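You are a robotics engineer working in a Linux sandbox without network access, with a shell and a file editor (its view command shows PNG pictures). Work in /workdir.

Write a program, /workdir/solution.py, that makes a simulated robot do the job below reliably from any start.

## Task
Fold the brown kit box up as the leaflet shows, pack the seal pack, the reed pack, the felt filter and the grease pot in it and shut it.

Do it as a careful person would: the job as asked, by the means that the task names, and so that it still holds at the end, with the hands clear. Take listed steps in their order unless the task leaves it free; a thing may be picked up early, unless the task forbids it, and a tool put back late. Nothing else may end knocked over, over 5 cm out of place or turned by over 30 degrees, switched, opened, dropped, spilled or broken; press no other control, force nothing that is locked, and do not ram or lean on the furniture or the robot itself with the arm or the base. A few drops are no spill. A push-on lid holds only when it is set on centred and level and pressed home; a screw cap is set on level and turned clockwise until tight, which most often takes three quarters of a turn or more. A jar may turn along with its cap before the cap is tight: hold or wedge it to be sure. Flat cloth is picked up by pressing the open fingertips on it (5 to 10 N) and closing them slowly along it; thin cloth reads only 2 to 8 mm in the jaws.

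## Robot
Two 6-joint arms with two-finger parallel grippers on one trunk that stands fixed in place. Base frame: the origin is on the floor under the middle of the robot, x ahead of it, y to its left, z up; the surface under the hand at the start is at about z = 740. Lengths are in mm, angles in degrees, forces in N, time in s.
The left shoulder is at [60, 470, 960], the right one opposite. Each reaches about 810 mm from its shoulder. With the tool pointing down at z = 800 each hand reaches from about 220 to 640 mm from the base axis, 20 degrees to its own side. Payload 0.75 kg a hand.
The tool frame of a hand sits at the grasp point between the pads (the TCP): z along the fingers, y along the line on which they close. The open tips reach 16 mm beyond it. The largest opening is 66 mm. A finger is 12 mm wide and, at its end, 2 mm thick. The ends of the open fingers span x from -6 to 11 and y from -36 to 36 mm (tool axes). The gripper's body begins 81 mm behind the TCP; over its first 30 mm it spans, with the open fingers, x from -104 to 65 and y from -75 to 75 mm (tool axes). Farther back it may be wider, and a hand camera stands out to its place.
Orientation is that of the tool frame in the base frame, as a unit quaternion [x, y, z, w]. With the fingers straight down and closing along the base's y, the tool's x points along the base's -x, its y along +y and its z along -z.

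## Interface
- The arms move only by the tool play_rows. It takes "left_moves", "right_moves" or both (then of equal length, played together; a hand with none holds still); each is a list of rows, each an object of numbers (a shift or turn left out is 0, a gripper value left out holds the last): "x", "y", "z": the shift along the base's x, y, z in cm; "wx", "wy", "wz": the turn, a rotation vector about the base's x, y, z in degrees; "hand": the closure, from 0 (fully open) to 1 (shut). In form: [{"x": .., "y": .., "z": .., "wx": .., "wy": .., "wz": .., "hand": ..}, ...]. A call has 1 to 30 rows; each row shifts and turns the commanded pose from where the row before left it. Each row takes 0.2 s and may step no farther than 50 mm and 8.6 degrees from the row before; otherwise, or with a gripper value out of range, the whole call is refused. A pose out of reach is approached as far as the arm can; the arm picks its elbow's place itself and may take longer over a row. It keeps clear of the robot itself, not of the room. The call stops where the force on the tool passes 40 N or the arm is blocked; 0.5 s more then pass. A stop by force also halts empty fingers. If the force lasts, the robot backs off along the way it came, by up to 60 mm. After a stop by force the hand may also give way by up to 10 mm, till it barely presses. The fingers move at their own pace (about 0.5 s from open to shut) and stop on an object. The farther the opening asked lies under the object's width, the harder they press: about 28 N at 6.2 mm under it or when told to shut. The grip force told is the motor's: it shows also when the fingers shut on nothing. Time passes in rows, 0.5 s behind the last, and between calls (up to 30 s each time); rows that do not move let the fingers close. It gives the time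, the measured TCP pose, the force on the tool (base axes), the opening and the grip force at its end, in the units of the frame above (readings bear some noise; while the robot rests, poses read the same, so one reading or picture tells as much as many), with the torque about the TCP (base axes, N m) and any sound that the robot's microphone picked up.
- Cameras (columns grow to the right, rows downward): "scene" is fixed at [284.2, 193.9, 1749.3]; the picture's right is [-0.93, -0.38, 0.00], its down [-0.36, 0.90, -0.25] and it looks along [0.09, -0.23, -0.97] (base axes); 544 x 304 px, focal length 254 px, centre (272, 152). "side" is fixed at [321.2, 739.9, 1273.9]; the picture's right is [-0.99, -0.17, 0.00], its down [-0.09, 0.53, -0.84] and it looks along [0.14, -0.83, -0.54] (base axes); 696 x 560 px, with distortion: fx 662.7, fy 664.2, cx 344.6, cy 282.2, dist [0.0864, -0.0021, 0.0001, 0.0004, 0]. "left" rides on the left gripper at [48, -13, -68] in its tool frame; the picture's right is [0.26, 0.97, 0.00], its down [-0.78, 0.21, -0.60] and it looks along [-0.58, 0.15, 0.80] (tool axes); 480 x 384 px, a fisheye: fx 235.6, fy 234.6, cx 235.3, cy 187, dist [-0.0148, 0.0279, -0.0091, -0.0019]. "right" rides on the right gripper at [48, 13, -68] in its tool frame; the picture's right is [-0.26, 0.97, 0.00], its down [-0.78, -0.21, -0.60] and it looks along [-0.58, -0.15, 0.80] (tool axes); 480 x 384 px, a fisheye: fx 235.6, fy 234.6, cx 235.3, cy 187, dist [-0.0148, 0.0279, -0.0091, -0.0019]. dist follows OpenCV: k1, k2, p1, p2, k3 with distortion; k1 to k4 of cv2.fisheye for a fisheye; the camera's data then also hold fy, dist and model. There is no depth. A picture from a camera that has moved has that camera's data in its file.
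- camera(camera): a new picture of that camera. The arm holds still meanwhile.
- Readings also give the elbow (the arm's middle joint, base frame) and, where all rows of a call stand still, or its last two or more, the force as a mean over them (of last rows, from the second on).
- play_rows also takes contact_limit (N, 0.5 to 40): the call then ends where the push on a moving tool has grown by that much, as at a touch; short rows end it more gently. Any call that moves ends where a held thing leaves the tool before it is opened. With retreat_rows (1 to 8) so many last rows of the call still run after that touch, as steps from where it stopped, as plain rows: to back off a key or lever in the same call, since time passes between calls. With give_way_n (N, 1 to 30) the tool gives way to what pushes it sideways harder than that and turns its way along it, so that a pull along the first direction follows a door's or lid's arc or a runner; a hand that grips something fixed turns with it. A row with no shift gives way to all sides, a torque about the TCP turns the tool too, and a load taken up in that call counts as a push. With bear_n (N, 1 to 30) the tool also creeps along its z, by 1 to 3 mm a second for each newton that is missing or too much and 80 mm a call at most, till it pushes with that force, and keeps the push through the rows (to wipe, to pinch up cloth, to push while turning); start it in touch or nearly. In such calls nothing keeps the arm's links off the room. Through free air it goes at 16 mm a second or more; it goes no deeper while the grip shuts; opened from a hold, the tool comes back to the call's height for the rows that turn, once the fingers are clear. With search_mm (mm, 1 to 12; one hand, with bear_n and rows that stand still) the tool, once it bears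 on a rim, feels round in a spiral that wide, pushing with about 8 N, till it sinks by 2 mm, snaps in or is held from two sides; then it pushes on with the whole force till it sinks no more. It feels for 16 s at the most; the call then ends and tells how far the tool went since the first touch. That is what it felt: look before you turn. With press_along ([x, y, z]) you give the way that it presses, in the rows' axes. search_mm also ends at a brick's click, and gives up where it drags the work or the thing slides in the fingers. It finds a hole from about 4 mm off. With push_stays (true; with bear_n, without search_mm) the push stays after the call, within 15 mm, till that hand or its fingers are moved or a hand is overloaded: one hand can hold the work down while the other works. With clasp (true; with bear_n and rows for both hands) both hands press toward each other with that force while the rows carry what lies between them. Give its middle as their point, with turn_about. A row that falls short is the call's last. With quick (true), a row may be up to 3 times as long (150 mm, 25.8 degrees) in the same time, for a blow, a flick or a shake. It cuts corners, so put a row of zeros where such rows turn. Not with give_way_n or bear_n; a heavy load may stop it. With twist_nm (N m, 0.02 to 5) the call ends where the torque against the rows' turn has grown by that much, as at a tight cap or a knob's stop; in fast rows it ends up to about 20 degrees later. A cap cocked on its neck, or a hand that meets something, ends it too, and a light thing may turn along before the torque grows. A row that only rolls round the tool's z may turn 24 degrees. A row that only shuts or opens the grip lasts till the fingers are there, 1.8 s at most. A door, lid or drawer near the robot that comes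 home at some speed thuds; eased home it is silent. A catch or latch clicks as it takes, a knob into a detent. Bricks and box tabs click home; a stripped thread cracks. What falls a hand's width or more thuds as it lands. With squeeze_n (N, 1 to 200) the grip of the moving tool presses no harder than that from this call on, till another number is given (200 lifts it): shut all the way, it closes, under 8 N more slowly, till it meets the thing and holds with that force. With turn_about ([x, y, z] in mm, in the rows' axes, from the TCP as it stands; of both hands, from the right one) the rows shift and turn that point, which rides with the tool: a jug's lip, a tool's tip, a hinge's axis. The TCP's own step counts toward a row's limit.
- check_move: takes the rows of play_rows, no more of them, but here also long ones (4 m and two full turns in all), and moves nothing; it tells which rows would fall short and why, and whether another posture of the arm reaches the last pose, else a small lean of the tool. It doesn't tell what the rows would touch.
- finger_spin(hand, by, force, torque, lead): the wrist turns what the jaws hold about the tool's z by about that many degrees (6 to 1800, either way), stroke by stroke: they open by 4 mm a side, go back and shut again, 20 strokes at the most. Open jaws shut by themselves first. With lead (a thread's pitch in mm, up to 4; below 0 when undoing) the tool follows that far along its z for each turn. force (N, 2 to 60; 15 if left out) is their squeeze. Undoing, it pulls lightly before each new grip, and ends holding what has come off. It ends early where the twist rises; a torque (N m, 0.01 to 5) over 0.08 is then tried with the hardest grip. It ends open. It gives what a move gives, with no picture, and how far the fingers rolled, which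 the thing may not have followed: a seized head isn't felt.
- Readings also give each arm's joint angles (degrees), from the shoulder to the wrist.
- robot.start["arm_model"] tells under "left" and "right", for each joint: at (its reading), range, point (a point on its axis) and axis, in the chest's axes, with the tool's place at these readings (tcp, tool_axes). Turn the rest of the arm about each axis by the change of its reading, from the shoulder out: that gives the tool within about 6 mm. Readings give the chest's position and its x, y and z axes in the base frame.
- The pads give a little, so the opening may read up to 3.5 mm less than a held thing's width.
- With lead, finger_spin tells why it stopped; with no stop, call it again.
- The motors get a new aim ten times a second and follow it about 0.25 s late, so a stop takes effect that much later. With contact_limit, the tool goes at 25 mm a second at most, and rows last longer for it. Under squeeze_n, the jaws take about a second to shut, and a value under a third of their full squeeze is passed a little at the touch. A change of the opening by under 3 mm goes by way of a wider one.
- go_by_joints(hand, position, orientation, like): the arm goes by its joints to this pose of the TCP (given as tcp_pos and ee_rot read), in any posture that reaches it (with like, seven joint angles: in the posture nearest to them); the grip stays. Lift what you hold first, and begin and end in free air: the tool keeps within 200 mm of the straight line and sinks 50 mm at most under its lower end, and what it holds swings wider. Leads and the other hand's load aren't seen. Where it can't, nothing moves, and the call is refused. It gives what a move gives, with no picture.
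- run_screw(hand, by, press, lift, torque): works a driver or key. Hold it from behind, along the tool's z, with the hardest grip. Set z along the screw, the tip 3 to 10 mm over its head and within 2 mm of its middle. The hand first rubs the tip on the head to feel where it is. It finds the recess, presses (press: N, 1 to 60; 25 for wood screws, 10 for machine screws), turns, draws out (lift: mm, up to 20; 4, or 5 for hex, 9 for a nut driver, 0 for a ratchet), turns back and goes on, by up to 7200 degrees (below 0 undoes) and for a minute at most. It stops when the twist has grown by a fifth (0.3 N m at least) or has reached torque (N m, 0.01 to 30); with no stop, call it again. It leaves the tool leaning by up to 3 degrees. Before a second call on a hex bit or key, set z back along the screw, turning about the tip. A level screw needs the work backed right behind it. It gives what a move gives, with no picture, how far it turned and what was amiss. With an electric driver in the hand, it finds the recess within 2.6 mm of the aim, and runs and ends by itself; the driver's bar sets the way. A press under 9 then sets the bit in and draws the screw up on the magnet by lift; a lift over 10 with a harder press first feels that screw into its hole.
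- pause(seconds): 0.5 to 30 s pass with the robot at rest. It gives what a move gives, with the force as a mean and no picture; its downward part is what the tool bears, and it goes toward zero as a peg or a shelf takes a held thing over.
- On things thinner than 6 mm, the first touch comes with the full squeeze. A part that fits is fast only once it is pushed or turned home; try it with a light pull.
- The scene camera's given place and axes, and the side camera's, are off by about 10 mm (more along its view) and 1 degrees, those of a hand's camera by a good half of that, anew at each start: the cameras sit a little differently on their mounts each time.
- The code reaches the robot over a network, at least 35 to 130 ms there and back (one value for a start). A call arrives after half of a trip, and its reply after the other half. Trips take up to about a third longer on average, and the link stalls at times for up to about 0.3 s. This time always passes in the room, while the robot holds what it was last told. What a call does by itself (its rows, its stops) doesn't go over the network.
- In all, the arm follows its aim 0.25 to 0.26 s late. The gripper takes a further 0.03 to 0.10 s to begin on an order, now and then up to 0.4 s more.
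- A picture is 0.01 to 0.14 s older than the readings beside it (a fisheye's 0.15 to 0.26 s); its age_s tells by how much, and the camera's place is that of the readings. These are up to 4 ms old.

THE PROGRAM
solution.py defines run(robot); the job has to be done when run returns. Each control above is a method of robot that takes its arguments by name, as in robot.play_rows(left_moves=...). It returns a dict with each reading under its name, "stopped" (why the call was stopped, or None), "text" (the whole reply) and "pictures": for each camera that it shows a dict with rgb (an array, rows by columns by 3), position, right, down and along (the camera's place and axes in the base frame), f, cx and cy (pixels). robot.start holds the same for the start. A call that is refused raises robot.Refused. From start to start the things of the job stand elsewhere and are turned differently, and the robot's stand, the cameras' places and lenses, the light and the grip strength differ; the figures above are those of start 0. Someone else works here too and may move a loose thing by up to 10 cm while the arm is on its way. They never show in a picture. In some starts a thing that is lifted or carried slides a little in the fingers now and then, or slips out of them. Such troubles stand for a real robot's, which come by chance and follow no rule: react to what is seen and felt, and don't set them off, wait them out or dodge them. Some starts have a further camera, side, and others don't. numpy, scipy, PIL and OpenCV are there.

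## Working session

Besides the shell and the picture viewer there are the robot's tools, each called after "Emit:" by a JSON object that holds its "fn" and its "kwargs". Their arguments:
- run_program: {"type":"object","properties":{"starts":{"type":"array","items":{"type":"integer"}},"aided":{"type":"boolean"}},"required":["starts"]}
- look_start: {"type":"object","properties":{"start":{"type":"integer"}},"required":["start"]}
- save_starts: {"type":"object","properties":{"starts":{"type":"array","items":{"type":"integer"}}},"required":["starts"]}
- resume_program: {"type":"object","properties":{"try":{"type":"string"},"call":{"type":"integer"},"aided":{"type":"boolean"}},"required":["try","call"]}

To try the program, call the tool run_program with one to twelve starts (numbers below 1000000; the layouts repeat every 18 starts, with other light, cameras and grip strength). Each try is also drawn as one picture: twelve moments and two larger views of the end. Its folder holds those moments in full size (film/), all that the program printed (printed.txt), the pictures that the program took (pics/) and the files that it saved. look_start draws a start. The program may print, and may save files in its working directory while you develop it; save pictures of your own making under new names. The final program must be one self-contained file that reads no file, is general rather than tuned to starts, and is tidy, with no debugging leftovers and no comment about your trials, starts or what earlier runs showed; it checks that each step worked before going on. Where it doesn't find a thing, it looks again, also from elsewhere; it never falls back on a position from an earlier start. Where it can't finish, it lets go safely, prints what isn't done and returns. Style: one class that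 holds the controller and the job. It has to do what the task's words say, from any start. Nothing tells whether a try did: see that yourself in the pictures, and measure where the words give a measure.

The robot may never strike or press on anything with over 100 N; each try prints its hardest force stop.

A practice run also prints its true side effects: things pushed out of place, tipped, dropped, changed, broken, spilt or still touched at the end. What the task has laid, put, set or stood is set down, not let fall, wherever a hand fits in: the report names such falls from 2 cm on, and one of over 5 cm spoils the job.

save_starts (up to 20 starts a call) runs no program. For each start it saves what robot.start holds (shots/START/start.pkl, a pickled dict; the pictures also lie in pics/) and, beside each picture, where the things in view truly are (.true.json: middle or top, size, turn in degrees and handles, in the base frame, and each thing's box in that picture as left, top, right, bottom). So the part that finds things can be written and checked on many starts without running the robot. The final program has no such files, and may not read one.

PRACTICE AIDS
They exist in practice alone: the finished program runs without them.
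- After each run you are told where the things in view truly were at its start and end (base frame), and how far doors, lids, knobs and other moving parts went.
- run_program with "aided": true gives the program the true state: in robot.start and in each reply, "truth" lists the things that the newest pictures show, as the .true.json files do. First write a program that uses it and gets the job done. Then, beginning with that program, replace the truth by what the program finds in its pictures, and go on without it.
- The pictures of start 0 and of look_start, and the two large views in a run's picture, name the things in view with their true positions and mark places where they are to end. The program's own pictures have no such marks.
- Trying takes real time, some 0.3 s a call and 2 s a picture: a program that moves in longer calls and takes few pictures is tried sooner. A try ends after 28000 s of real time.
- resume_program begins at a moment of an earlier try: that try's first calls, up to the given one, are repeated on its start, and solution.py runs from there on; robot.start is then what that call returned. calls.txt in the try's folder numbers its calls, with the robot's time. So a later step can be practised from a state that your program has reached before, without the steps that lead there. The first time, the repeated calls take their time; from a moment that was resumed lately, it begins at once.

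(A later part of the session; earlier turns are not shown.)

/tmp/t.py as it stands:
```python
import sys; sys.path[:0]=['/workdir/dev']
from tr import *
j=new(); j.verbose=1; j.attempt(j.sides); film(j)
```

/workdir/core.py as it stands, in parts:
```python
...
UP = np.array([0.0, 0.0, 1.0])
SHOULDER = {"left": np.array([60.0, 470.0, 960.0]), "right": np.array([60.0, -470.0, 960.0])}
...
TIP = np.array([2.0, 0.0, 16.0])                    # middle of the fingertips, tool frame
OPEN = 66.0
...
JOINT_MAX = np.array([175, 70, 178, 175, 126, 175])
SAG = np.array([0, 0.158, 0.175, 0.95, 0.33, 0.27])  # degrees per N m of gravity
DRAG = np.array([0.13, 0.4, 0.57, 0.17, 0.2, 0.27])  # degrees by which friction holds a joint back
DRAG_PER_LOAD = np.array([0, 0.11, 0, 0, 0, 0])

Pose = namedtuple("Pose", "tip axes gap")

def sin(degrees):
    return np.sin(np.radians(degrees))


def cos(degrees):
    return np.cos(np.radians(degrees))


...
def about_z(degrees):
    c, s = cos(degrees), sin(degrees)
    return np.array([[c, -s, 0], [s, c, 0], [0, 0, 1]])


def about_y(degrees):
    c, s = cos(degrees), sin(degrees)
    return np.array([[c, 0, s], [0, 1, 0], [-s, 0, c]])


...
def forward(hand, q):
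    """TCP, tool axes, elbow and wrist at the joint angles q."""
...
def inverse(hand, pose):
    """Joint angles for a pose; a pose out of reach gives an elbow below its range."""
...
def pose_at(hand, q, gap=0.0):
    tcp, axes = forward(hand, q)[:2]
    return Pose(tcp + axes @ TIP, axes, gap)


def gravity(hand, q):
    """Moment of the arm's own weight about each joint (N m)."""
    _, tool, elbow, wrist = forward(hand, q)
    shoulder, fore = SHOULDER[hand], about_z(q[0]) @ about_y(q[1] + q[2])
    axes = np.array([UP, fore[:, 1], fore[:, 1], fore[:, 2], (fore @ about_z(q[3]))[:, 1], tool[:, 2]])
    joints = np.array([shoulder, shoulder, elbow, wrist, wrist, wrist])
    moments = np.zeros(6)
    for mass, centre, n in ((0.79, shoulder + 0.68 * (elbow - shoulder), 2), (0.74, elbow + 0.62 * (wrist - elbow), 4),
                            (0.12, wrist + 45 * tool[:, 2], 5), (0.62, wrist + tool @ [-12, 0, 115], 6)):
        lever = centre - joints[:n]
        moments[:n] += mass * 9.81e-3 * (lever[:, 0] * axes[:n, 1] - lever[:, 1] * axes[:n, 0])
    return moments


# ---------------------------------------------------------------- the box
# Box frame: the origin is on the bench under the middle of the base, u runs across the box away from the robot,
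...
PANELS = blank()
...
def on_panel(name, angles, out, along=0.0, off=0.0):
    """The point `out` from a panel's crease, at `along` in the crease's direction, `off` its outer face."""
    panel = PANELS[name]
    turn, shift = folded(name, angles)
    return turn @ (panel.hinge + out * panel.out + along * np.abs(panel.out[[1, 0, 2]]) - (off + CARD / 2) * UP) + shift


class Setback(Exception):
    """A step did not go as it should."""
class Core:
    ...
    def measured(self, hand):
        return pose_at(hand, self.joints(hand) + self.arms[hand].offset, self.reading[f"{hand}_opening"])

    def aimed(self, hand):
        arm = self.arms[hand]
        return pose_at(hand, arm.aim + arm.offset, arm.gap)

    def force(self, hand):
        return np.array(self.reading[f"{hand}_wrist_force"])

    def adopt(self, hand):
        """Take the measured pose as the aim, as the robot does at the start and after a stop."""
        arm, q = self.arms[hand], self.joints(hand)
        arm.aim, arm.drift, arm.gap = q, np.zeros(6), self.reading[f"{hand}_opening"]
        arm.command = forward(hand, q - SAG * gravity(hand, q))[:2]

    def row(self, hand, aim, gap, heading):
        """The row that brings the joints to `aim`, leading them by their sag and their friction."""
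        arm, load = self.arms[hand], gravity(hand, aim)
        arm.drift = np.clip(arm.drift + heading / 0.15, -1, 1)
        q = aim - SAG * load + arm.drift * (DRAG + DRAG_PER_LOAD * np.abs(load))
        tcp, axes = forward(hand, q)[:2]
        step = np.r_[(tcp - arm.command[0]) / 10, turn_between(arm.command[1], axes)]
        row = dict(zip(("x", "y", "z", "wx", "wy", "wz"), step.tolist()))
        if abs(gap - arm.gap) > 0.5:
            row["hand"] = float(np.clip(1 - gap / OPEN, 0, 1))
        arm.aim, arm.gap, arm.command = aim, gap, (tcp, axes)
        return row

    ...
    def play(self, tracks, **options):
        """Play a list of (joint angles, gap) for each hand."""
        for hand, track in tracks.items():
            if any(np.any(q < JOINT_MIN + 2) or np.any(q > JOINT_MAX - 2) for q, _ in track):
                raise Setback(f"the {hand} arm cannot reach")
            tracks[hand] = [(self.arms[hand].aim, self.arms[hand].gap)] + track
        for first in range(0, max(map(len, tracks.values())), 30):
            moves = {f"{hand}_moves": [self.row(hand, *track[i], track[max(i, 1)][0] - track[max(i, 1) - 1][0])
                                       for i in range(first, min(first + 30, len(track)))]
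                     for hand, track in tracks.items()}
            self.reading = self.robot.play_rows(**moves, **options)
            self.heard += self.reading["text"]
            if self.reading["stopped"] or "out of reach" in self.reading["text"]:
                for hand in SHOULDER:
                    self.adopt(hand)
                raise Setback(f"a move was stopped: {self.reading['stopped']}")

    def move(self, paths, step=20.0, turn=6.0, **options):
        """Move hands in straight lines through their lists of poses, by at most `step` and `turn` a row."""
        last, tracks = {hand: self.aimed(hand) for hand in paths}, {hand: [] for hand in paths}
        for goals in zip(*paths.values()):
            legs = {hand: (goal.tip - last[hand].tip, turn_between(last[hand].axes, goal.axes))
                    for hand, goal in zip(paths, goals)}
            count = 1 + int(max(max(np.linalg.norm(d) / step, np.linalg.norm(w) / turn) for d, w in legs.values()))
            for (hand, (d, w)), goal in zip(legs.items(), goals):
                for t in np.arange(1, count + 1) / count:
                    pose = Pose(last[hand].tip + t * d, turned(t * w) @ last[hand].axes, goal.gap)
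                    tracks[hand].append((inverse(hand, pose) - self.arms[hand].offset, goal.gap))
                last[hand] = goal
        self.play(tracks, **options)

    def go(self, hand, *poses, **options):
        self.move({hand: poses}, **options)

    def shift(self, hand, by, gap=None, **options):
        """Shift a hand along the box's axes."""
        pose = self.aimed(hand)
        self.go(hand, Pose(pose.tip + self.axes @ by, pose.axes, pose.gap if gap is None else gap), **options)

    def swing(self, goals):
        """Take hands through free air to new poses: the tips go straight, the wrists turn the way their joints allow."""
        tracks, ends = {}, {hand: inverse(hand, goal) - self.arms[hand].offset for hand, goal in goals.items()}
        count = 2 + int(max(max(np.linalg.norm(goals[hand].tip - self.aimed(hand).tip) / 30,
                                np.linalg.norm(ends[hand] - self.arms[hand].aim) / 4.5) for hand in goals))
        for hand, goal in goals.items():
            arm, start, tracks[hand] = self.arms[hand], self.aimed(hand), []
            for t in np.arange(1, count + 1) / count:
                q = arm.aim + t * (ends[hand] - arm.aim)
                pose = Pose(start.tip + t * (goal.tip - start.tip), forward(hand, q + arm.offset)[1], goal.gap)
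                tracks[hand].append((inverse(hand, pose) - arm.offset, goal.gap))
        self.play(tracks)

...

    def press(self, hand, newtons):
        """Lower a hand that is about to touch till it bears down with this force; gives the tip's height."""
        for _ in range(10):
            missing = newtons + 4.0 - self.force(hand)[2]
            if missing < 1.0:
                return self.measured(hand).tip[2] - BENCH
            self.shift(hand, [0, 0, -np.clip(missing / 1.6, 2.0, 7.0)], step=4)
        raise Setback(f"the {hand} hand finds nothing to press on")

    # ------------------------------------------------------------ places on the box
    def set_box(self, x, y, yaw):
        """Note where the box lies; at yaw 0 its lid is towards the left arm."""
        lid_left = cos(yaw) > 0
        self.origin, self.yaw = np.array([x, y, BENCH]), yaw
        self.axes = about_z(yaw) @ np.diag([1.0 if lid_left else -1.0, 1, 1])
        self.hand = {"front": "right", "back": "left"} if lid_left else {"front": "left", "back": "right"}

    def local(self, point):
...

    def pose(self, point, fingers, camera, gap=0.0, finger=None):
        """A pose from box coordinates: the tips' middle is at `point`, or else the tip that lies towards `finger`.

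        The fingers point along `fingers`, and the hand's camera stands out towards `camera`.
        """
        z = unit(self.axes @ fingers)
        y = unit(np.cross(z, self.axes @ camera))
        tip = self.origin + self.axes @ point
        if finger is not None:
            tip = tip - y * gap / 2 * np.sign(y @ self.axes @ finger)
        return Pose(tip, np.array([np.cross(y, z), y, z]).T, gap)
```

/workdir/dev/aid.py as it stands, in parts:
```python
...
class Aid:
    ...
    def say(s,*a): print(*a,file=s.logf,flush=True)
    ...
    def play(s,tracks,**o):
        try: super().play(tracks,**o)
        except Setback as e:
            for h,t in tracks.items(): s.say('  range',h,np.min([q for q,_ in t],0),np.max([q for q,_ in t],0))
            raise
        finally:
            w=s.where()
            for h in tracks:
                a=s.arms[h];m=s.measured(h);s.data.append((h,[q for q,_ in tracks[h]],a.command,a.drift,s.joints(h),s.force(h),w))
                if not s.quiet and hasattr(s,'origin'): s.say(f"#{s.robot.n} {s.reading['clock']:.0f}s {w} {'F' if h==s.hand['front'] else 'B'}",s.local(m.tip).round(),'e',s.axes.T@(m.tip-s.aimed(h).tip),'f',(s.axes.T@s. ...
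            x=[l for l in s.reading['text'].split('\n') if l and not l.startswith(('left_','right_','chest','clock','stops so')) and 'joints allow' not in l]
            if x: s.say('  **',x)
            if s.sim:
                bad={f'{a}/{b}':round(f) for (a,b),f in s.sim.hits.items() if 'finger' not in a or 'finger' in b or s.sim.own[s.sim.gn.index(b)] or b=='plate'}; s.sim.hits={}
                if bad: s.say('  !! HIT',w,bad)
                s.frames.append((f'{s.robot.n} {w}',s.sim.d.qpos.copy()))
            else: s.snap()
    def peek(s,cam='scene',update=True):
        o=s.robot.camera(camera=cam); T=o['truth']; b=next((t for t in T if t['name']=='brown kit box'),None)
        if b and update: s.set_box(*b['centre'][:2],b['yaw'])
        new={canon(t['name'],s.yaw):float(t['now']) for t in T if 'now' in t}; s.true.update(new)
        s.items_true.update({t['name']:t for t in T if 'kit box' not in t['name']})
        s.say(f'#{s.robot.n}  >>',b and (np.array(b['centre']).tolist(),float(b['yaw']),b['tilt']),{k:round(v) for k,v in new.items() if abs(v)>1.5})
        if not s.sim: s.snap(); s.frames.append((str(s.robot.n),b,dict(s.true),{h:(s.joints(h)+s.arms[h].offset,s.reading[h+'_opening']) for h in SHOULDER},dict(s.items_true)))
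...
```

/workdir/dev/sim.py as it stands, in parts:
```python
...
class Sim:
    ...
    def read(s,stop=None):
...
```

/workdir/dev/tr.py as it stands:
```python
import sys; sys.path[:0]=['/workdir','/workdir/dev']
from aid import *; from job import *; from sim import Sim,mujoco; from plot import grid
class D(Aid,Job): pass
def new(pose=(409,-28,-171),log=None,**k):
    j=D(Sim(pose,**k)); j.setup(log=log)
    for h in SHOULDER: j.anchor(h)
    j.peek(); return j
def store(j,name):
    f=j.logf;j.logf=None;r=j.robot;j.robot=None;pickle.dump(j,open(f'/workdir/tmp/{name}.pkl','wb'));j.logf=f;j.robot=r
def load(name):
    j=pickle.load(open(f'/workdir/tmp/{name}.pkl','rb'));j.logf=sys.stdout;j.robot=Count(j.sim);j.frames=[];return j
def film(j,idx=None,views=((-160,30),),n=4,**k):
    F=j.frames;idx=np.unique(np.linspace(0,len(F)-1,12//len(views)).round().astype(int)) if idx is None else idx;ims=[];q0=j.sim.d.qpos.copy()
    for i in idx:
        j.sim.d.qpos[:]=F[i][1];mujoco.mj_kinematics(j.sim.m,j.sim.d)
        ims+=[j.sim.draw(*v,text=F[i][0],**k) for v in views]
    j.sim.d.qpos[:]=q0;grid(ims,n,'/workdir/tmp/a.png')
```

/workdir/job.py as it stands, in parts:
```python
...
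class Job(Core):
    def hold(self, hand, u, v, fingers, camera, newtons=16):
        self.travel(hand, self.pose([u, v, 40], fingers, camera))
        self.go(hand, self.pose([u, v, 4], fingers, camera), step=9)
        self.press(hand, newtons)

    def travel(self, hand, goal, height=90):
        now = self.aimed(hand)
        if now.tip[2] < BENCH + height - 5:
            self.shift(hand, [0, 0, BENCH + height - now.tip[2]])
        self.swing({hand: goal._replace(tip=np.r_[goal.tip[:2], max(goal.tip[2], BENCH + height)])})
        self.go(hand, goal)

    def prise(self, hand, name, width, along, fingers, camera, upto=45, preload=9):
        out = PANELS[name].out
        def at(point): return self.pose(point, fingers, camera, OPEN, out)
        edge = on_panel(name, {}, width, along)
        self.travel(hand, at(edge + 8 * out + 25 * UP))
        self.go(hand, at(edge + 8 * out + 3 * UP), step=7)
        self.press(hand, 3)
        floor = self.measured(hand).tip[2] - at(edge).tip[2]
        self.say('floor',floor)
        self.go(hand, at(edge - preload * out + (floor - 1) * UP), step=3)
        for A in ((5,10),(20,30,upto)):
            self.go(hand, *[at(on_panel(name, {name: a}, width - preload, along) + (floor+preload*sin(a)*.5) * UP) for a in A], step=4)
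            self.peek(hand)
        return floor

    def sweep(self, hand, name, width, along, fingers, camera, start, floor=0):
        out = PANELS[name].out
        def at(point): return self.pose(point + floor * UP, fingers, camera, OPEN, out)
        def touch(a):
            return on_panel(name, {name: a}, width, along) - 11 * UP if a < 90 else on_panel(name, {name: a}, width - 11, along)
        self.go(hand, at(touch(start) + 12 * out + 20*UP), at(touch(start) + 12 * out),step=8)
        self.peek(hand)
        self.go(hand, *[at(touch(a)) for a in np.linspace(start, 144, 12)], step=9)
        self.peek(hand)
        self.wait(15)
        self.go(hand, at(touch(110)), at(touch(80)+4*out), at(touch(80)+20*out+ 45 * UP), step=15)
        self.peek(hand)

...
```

View /workdir/tmp/a.png

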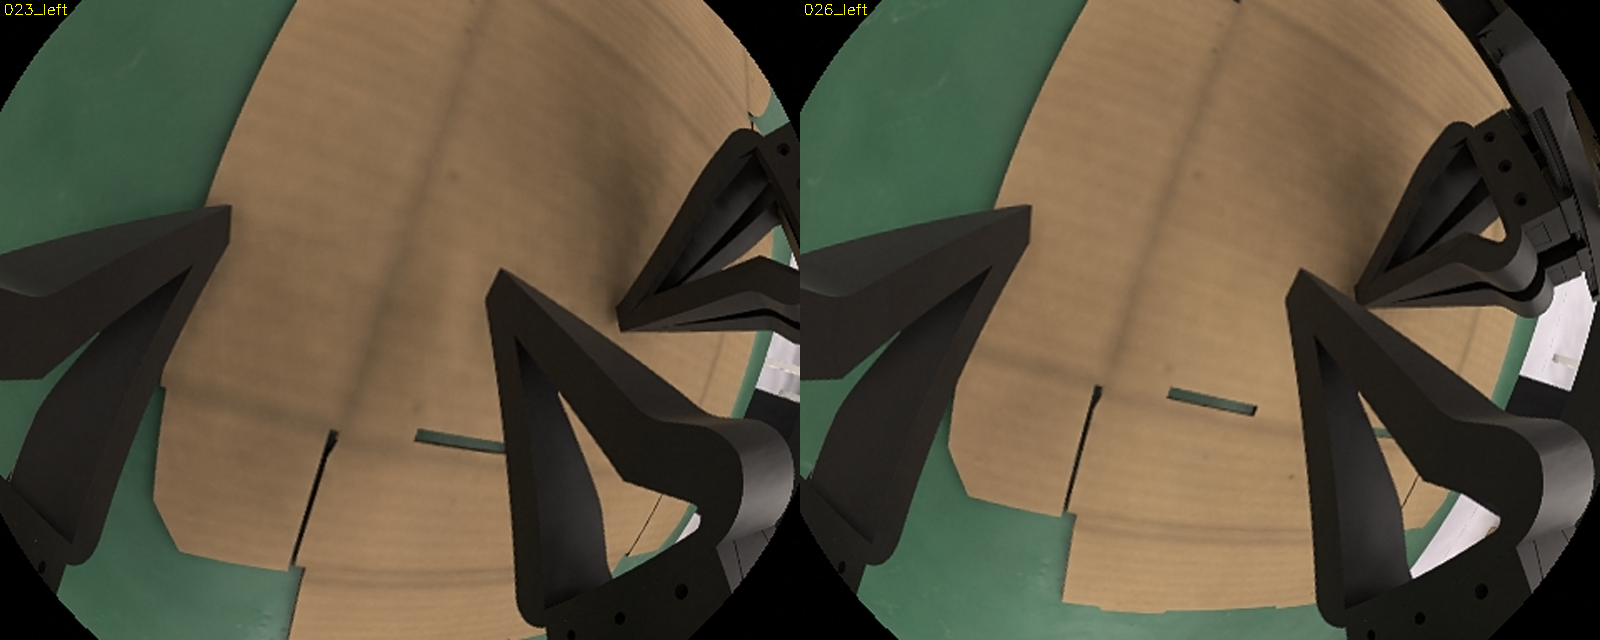

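```bash
cd /workdir && python3 - <<'E'
s=open('core.py').read()
s=s.replace('''SAG = np.array([0, 0.158, 0.175, 0.95, 0.33, 0.27])  # degrees per N m of gravity''','''GIVE = np.array([0.15, 0.158, 0.175, 0.95, 0.33, 0.27])  # degrees per N m''')
s=s.replace('Pose = namedtuple("Pose", "tip axes gap")','Pose = namedtuple("Pose", "tip axes gap push", defaults=[np.zeros(3)])')
a=s.index('def gravity(');b=s.index('# ---------------------------------------------------------------- the box')
s=s[:a]+'''def moments(hand, q, push):
    """Moments about the joints (N m): of the arm's own weight, and of a force at the fingertips."""
    tcp, tool, elbow, wrist = forward(hand, q)
    shoulder, fore = SHOULDER[hand], about_z(q[0]) @ about_y(q[1] + q[2])
    axes = np.array([UP, fore[:, 1], fore[:, 1], fore[:, 2], (fore @ about_z(q[3]))[:, 1], tool[:, 2]])
    joints = np.array([shoulder, shoulder, elbow, wrist, wrist, wrist])
    weight = np.zeros(6)
    for mass, centre, n in ((0.79, shoulder + 0.68 * (elbow - shoulder), 2), (0.74, elbow + 0.62 * (wrist - elbow), 4),
                            (0.12, wrist + 45 * tool[:, 2], 5), (0.62, wrist + tool @ [-12, 0, 115], 6)):
        lever = centre - joints[:n]
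        weight[:n] += mass * 9.81e-3 * (lever[:, 0] * axes[:n, 1] - lever[:, 1] * axes[:n, 0])
    return weight, np.cross(axes, tcp + tool @ TIP - joints) @ push / 1000


'''+s[b:]
s=s.replace("return pose_at(hand, arm.aim + arm.offset, arm.gap)","return pose_at(hand, arm.aim + arm.offset, arm.gap)._replace(push=arm.push)")
s=s.replace('''arm.aim, arm.drift, arm.gap = q, np.zeros(6), self.reading[f"{hand}_opening"]
        arm.command = forward(hand, q - SAG * gravity(hand, q))[:2]''','''arm.aim, arm.drift, arm.gap, arm.push = q, np.zeros(6), self.reading[f"{hand}_opening"], np.zeros(3)
        arm.command = forward(hand, q - GIVE * moments(hand, q, arm.push)[0])[:2]''')
s=s.replace("def row(self, hand, aim, gap, heading):","def row(self, hand, aim, gap, push, heading):")
s=s.replace("arm, load = self.arms[hand], gravity(hand, aim)","arm, (weight, effort) = self.arms[hand], moments(hand, aim, push)")
s=s.replace("q = aim - SAG * load + arm.drift * (DRAG + DRAG_PER_LOAD * np.abs(load))","q = aim + GIVE * (effort - weight) + arm.drift * (DRAG + DRAG_PER_LOAD * np.abs(effort - weight))")
s=s.replace("arm.aim, arm.gap, arm.command = aim, gap, (tcp, axes)","arm.aim, arm.gap, arm.push, arm.command = aim, gap, push, (tcp, axes)")
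s=s.replace("for q, _ in track):","for q, _, _ in track):").replace("[(self.arms[hand].aim, self.arms[hand].gap)]","[(self.arms[hand].aim, self.arms[hand].gap, self.arms[hand].push)]")
s=s.replace("tracks[hand].append((inverse(hand, pose) - self.arms[hand].offset, goal.gap))","push = last[hand].push + t * (goal.push - last[hand].push)\n                    tracks[hand].append((inverse(hand, pose) - self.arms[hand].offset, goal.gap, push))")
s=s.replace("tracks[hand].append((inverse(hand, pose) - arm.offset, goal.gap))","tracks[hand].append((inverse(hand, pose) - arm.offset, goal.gap, goal.push))")
s=s.replace("gap=0.0, finger=None):","gap=0.0, finger=None, push=(0, 0, 0)):").replace("y, z]).T, gap)","y, z]).T, gap, self.axes @ push)")
a=s.index('    def press(');b=s.index('    # ------------------------------------------------------------ places on the box')
s=s[:a]+'''    def touch(self, hand):
        """Lower a hand that is about to touch till it does; gives how far above its first aim that was."""
        first = self.aimed(hand).tip[2]
        for _ in range(10):
            before = self.measured(hand).tip[2]
            self.shift(hand, [0, 0, -2.5])
            height = self.measured(hand).tip[2]
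            if before - height < 1.2 and self.force(hand)[2] > 6.0:
                return height - first
        raise Setback(f"the {hand} hand finds nothing to press on")

'''+s[b:]
open('core.py','w').write(s)
s=open('dev/aid.py').read()
s=s.replace("for q,_ in","for q,*_ in")
open('dev/aid.py','w').write(s)
s=open('job.py').read()
s=s.replace('''        self.go(hand, self.pose([u, v, 4], fingers, camera), step=9)
        self.press(hand, newtons)
''','''        self.go(hand, self.pose([u, v, 9], fingers, camera), step=9)
        height = 9 + self.touch(hand)
        self.go(hand, *[self.pose([u, v, height], fingers, camera, push=[0, 0, -newtons * t]) for t in (0.5, 1)])
''').replace("newtons=16","newtons=18")
a=s.index('    def prise(');b=s.index('    def sweep(')
s=s[:a]+'''    def prise(self, hand, name, width, along, fingers, camera, upto=45, preload=11):
        out = PANELS[name].out
        def at(point, push=(0,0,0)): return self.pose(point, fingers, camera, OPEN, out, push)
        edge = on_panel(name, {}, width, along)
        self.travel(hand, at(edge + 8 * out + 25 * UP))
        self.go(hand, at(edge + 8 * out + 4 * UP), step=7)
        floor = 4 + self.touch(hand)
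        self.say('floor',floor)
        self.go(hand, at(edge + floor * UP, -3*UP - 2*out), at(edge + floor * UP, -3*UP - preload/2*out), at(edge + floor * UP, -3*UP - preload*out), step=3)
        for A in ((0,2,4),(7,10),(20,30,upto)):
            self.go(hand, *[at(on_panel(name, {name: a}, width, along) + floor * UP, -preload*(out*cos(a)+UP*sin(a))) for a in A], step=4)
            self.peek(hand)
        return floor

'''+s[b:]
open('job.py','w').write(s)
E
python3 /tmp/t.py | head -32
```

```text
#3  >> ([409.0, -28.0, 741.5], -171.0, 0) {}
#4 8s travel:20 B [-0. -9. 87.] e [-0.4  0.6 -2.6] f [-8.  8.  6.] g0 [0. 0. 0.]
#5 9s travel:21 B [-1. -9. 36.] e [-0.9  1.1 -4.1] f [ 1. -0.  4.] g0 [0. 0. 0.]
#6 11s hold:12 B [-2. -8.  5.] e [-2.1  1.9 -4.3] f [-9.  8.  8.] g0 [0. 0. 1.]
#7 12s touch:269 B [ -0. -10.   6.] e [-0.1  0.3 -0.7] f [-9.  9. 11.] g0 [-1.1  0.8  2. ]
#8 13s hold:14 B [ -0. -10.   6.] e [-0.1  0.3  0. ] f [-6.  6. 20.] g0 [ 0.  0. 14.]
#9 19s travel:20 F [119. -32.  85.] e [-0.7 -0.7 -5.3] f [-10. -12.   6.] g66 [0. 0. 0.]
#10 20s travel:21 F [119. -33.  24.] e [-1.3 -1.2 -5.2] f [1. 3. 2.] g66 [0. 0. 0.]
#11 22s prise:28 F [119. -32.   7.] e [-0.7 -0.4 -1.7] f [-12. -15.  13.] g66 [-1.5 -3.3  4. ]
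#12 23s touch:269 F [120. -31.   7.] e [-0.4  0.1  0.5] f [-13. -16.  16.] g66 [-3.3 -4.6  7. ]
floor 2.029587302844675
#13 24s prise:31 F [114. -32.   7.] e [ 1.7 -0.2  0.4] f [21. 11. -6.] g66 [11.   0.7  3. ]
#14 26s prise:33 F [113. -32.  11.] e [ 1.2 -0.8  0.5] f [21. 11. -9.] g66 [12.3 -1.1 -1. ]
#15  >> ([409.1, -26.6, 741.5], -170.9, 0) {'far side': 3}
#16 27s prise:33 F [111. -33.  12.] e [-0.7 -1.6 -3.5] f [19. 12. -9.] g66 [12.2 -0.1 -1. ]
#17  >> ([408.0, -25.9, 741.5], -170.3, 0) {'far side': 5}
#18 29s prise:33 F [100. -36.  37.] e [ 2.9 -4.4 -7.7] f [21. 11. -4.] g66 [12.  1.  4.]
#19  >> ([405.4, -24.5, 741.5], -168.9, 0) {'far side': 33}
#20 31s sweep:42 F [121. -49.   8.] e [-1.1 -2.1 -5.2] f [-7. -9.  7.] g66 [0. 0. 0.]
#21  >> ([405.3, -24.4, 741.5], -168.9, 0) {'far side': 14}
#22 36s sweep:44 F [ 36. -43.  47.] e [10.4  3.1 12.8] f [8. 2. 7.] g66 [ 5.3 -1.   7. ]
#23  >> ([405.3, -24.5, 741.5], -168.8, 0) {'far side': 123, 'far front ear': -4, 'far back ear': -4}
#25 53s sweep:47 F [ 90. -46.  98.] e [0.2 0.5 3.6] f [-1. -1. -3.] g66 [0. 0. 0.]
#26  >> ([405.2, -24.5, 741.5], -168.8, 0) {'far side': 73}
#27 56s travel:20 F [-121.  -32.   90.] e [-1.1 -0.2  0.3] f [ 3. 10. -6.] g66 [0. 0. 0.]
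  range left [ -61.5   27.6   99.8  -33.5   17.9 -137.8] [ -61.5   35.6  100.8  -22.9   25.8 -126.5]
#28 58s travel:21 F [-121.  -30.   41.] e [0. 0. 0.] f [-1. -1.  2.] g66 [ 0.2 -1.   3. ]
  ** ["the force on the tool passed its limit {'left': array([-5.1, 31.5, 41.8]), 'right': array([-1.1,  0.6, 17.2])}"]
  !! HIT travel:21 {'left rail/plate': 42}
Traceback (most recent call last):
  File "/workdir/core.py", line 232, in move
    self.play(tracks, **options)
```

Emit:
{"fn": "run_program", "kwargs": {"starts": [12], "aided": true}}

```text
start 12: the program ran to its end; ended at 58 s after 30 calls; force stops 0; side effects: kit box is still touched; picture: runs/023_start12/film.png
truly, at the start (base frame, mm): brown kit box middle [409.0, -28.0, 741.0], turned -171.0 degrees; seal pack middle [495.0, 354.0, 750.0], turned -125.0 degrees; brown kit box inside top [409.0, -30.0, 743.0], turned -171.0 degrees; reed pack middle [653.0, 356.0, 749.0], turned -38.0 degrees; felt filter middle [459.0, -431.0, 750.0], turned 19.0 degrees; grease pot middle [387.0, -447.0, 750.0], turned -8.0 degrees; brown kit box inner wall middle [383.0, 137.0, 741.0], turned to -0.0 degrees (shut 90.0, open 0.0); brown kit box wall top middle [388.0, 108.0, 741.0], turned to -0.0 degrees (shut 90.0, open 0.0); brown kit box front wall middle [392.0, 79.0, 741.0], turned to -0.0 degrees (shut 90.0, open 0.0); brown kit box right front ear middle [276.0, 59.0, 741.0], turned to -0.0 degrees (shut 90.0, open 0.0); brown kit box right back ear middle [309.0, -153.0, 741.0], turned to 0.0 degrees (shut 90.0, open 0.0); brown kit box right side middle [292.0, -47.0, 741.0], turned to 0.0 degrees (shut 90.0, open 0.0); brown kit box left front ear middle [509.0, 96.0, 741.0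], turned to -0.0 degrees (shut 90.0, open 0.0); brown kit box right lid wing middle [337.0, -257.0, 741.0], turned to 0.0 degrees (shut 90.0, open 0.0); brown kit box back wall middle [426.0, -135.0, 741.0], turned to -0.0 degrees (shut 90.0, open 0.0); brown kit box lid middle [442.0, -237.0, 741.0], turned to 0.0 degrees (shut 90.0, open 0.0)
truly, at the end (base frame, mm): brown kit box middle [402.0, -27.0, 741.0], turned -168.0 degrees; seal pack middle [495.0, 354.0, 750.0], turned -125.0 degrees; brown kit box inside top [402.0, -28.0, 743.0], turned -168.0 degrees; reed pack middle [653.0, 356.0, 749.0], turned -38.0 degrees; felt filter middle [459.0, -431.0, 750.0], turned 19.0 degrees; grease pot middle [387.0, -447.0, 750.0], turned -8.0 degrees; brown kit box back wall middle [424.0, -133.0, 741.0], turned to 0.0 degrees (shut 90.0, open 0.0); brown kit box front wall middle [379.0, 79.0, 741.0], turned to -0.0 degrees (shut 90.0, open 0.0); brown kit box right side middle [286.0, -51.0, 742.0], turned to 0.0 degrees (shut 90.0, open 0.0); brown kit box left front ear middle [495.0, 103.0, 742.0], turned to -0.0 degrees (shut 90.0, open 0.0); brown kit box left side middle [517.0, -2.0, 742.0], turned to 0.2 degrees (shut 90.0, open 0.0); brown kit box wall top middle [373.0, 108.0, 741.0], turned to 0.0 degrees (shut 90.0, open 0.0); brown kit box right back ear middle [309.0, -156.0, 742.0], turned to 0.0 degrees (shut 90.0, open 0.0); brown kit box right front ear middle [264.0, 54.0, 742.0], turned to 0.0 degrees (shut 90.0, open 0.0); brown kit box left back ear middle [539.0, -107.0, 742.0], turned to 0.0 degrees (shut 90.0, open 0.0); brown kit box inner wall middle [367.0, 137.0, 742.0], turned to 0.0 degrees (shut 90.0, open 0.0)
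truly, parts that move: brown kit box inner wall turns from 90 (shut) to 0 (open) degrees: -0 at the start, -0 to -0 on the way, 0 at the end; brown kit box wall top turns from 90 (shut) to 0 (open) degrees: -0 at the start, -0 to -0 on the way, 0 at the end; brown kit box front wall turns from 90 (shut) to 0 (open) degrees: -0 at the start, -0 to -0 on the way, -0 at the end; brown kit box right front ear turns from 90 (shut) to 0 (open) degrees: -0 at the start, -0 to -0 on the way, 0 at the end; brown kit box right back ear turns from 90 (shut) to 0 (open) degrees: 0 at the start, 0 to 0 on the way, 0 at the end; brown kit box right side turns from 90 (shut) to 0 (open) degrees: 0 at the start, 0 to 0 on the way, 0 at the end; brown kit box left front ear turns from 90 (shut) to 0 (open) degrees: -0 at the start, -0 to -0 on the way, -0 at the end; brown kit box right lid wing turns from 90 (shut) to 0 (open) degrees: 0 at the start, 0 to 0 on the way, 0 at the end
```

```bash
cd /workdir && ./L
```

```text
#3  >> ([409.0, -28.0, 741.0], -171.0, 0) {}
#4 7s travel:20 B [  1. -12.  87.] e [ 0.9 -1.8 -2.5] f [-10.   7.   2.] g0
#5 8s travel:21 B [ -2. -10.  38.] e [-1.9  0.  -2.3] f [ 3. -2.  3.] g0
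#6 10s hold:12 B [ -1. -10.   7.] e [-1.3  0.  -1.8] f [-8.  6.  4.] g0
#7 11s touch:269 B [  1. -12.   8.] e [ 1.  -2.2  1.4] f [-7.  5.  6.] g0
#8 12s touch:269 B [  1. -13.   8.] e [ 1.2 -2.7  3.7] f [-10.   7.   8.] g0
#9 13s hold:14 B [ -0. -10.   8.] e [-0.2 -0.4 -0. ] f [13. -8.  4.] g0
#10  >> ([410.0, -28.0, 741.0], -171.0, 0) {}
#11 19s travel:20 F [120. -30.  89.] e [ 0.3  1.7 -1.3] f [-12. -14.   1.] g66
#12 20s travel:21 F [119. -32.  27.] e [-1.1 -0.3 -2.4] f [2. 1. 4.] g66
#13 22s prise:28 F [119. -31.   6.] e [-0.6  0.6 -2.1] f [-11. -12.   4.] g66
#14 23s touch:269 F [121. -31.   7.] e [1.2 0.6 0.7] f [-7. -7.  2.] g66
#15 24s touch:269 F [121. -31.   3.] e [ 1.   0.4 -0.5] f [-12. -13.   4.] g66
#16 25s touch:269 F [122. -30.   2.] e [2.  1.3 1.1] f [-12. -14.   8.] g66
floor -2.4109850757591857
#17 27s prise:31 F [111. -32.   2.] e [-0.6 -0.1  0.2] f [14.  9. -0.] g66
#18 28s prise:33 F [109. -32.   3.] e [-2.5  0.  -3. ] f [18. 14. -6.] g66
#19  >> ([409.0, -28.0, 741.0], -171.0, 0) {}
#20 30s prise:33 F [108. -35.   4.] e [-3.7 -3.  -7.8] f [10.  5. -5.] g66
#21  >> ([406.0, -28.0, 741.0], -170.0, 0) {}
#22 32s prise:33 F [ 85. -35.  15.] e [-13.   -3.7 -24.8] f [12. 14. -6.] g66
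#23  >> ([402.0, -26.0, 741.0], -168.0, 0) {}
#24 35s sweep:42 F [123. -46.   6.] e [ 1.6  0.7 -2.2] f [-4. -4.  4.] g66
#25  >> ([402.0, -26.0, 741.0], -168.0, 0) {}
#26 40s sweep:44 F [ 26. -46.  27.] e [-0.3  1.1 -2.3] f [3. 5. 1.] g66
#27  >> ([402.0, -27.0, 741.0], -168.0, 0) {}
#29 58s sweep:47 F [ 92. -44.  88.] e [ 2.4  2.3 -1.9] f [-1. -1. -6.] g66
#30  >> ([402.0, -27.0, 741.0], -168.0, 0) {}
```

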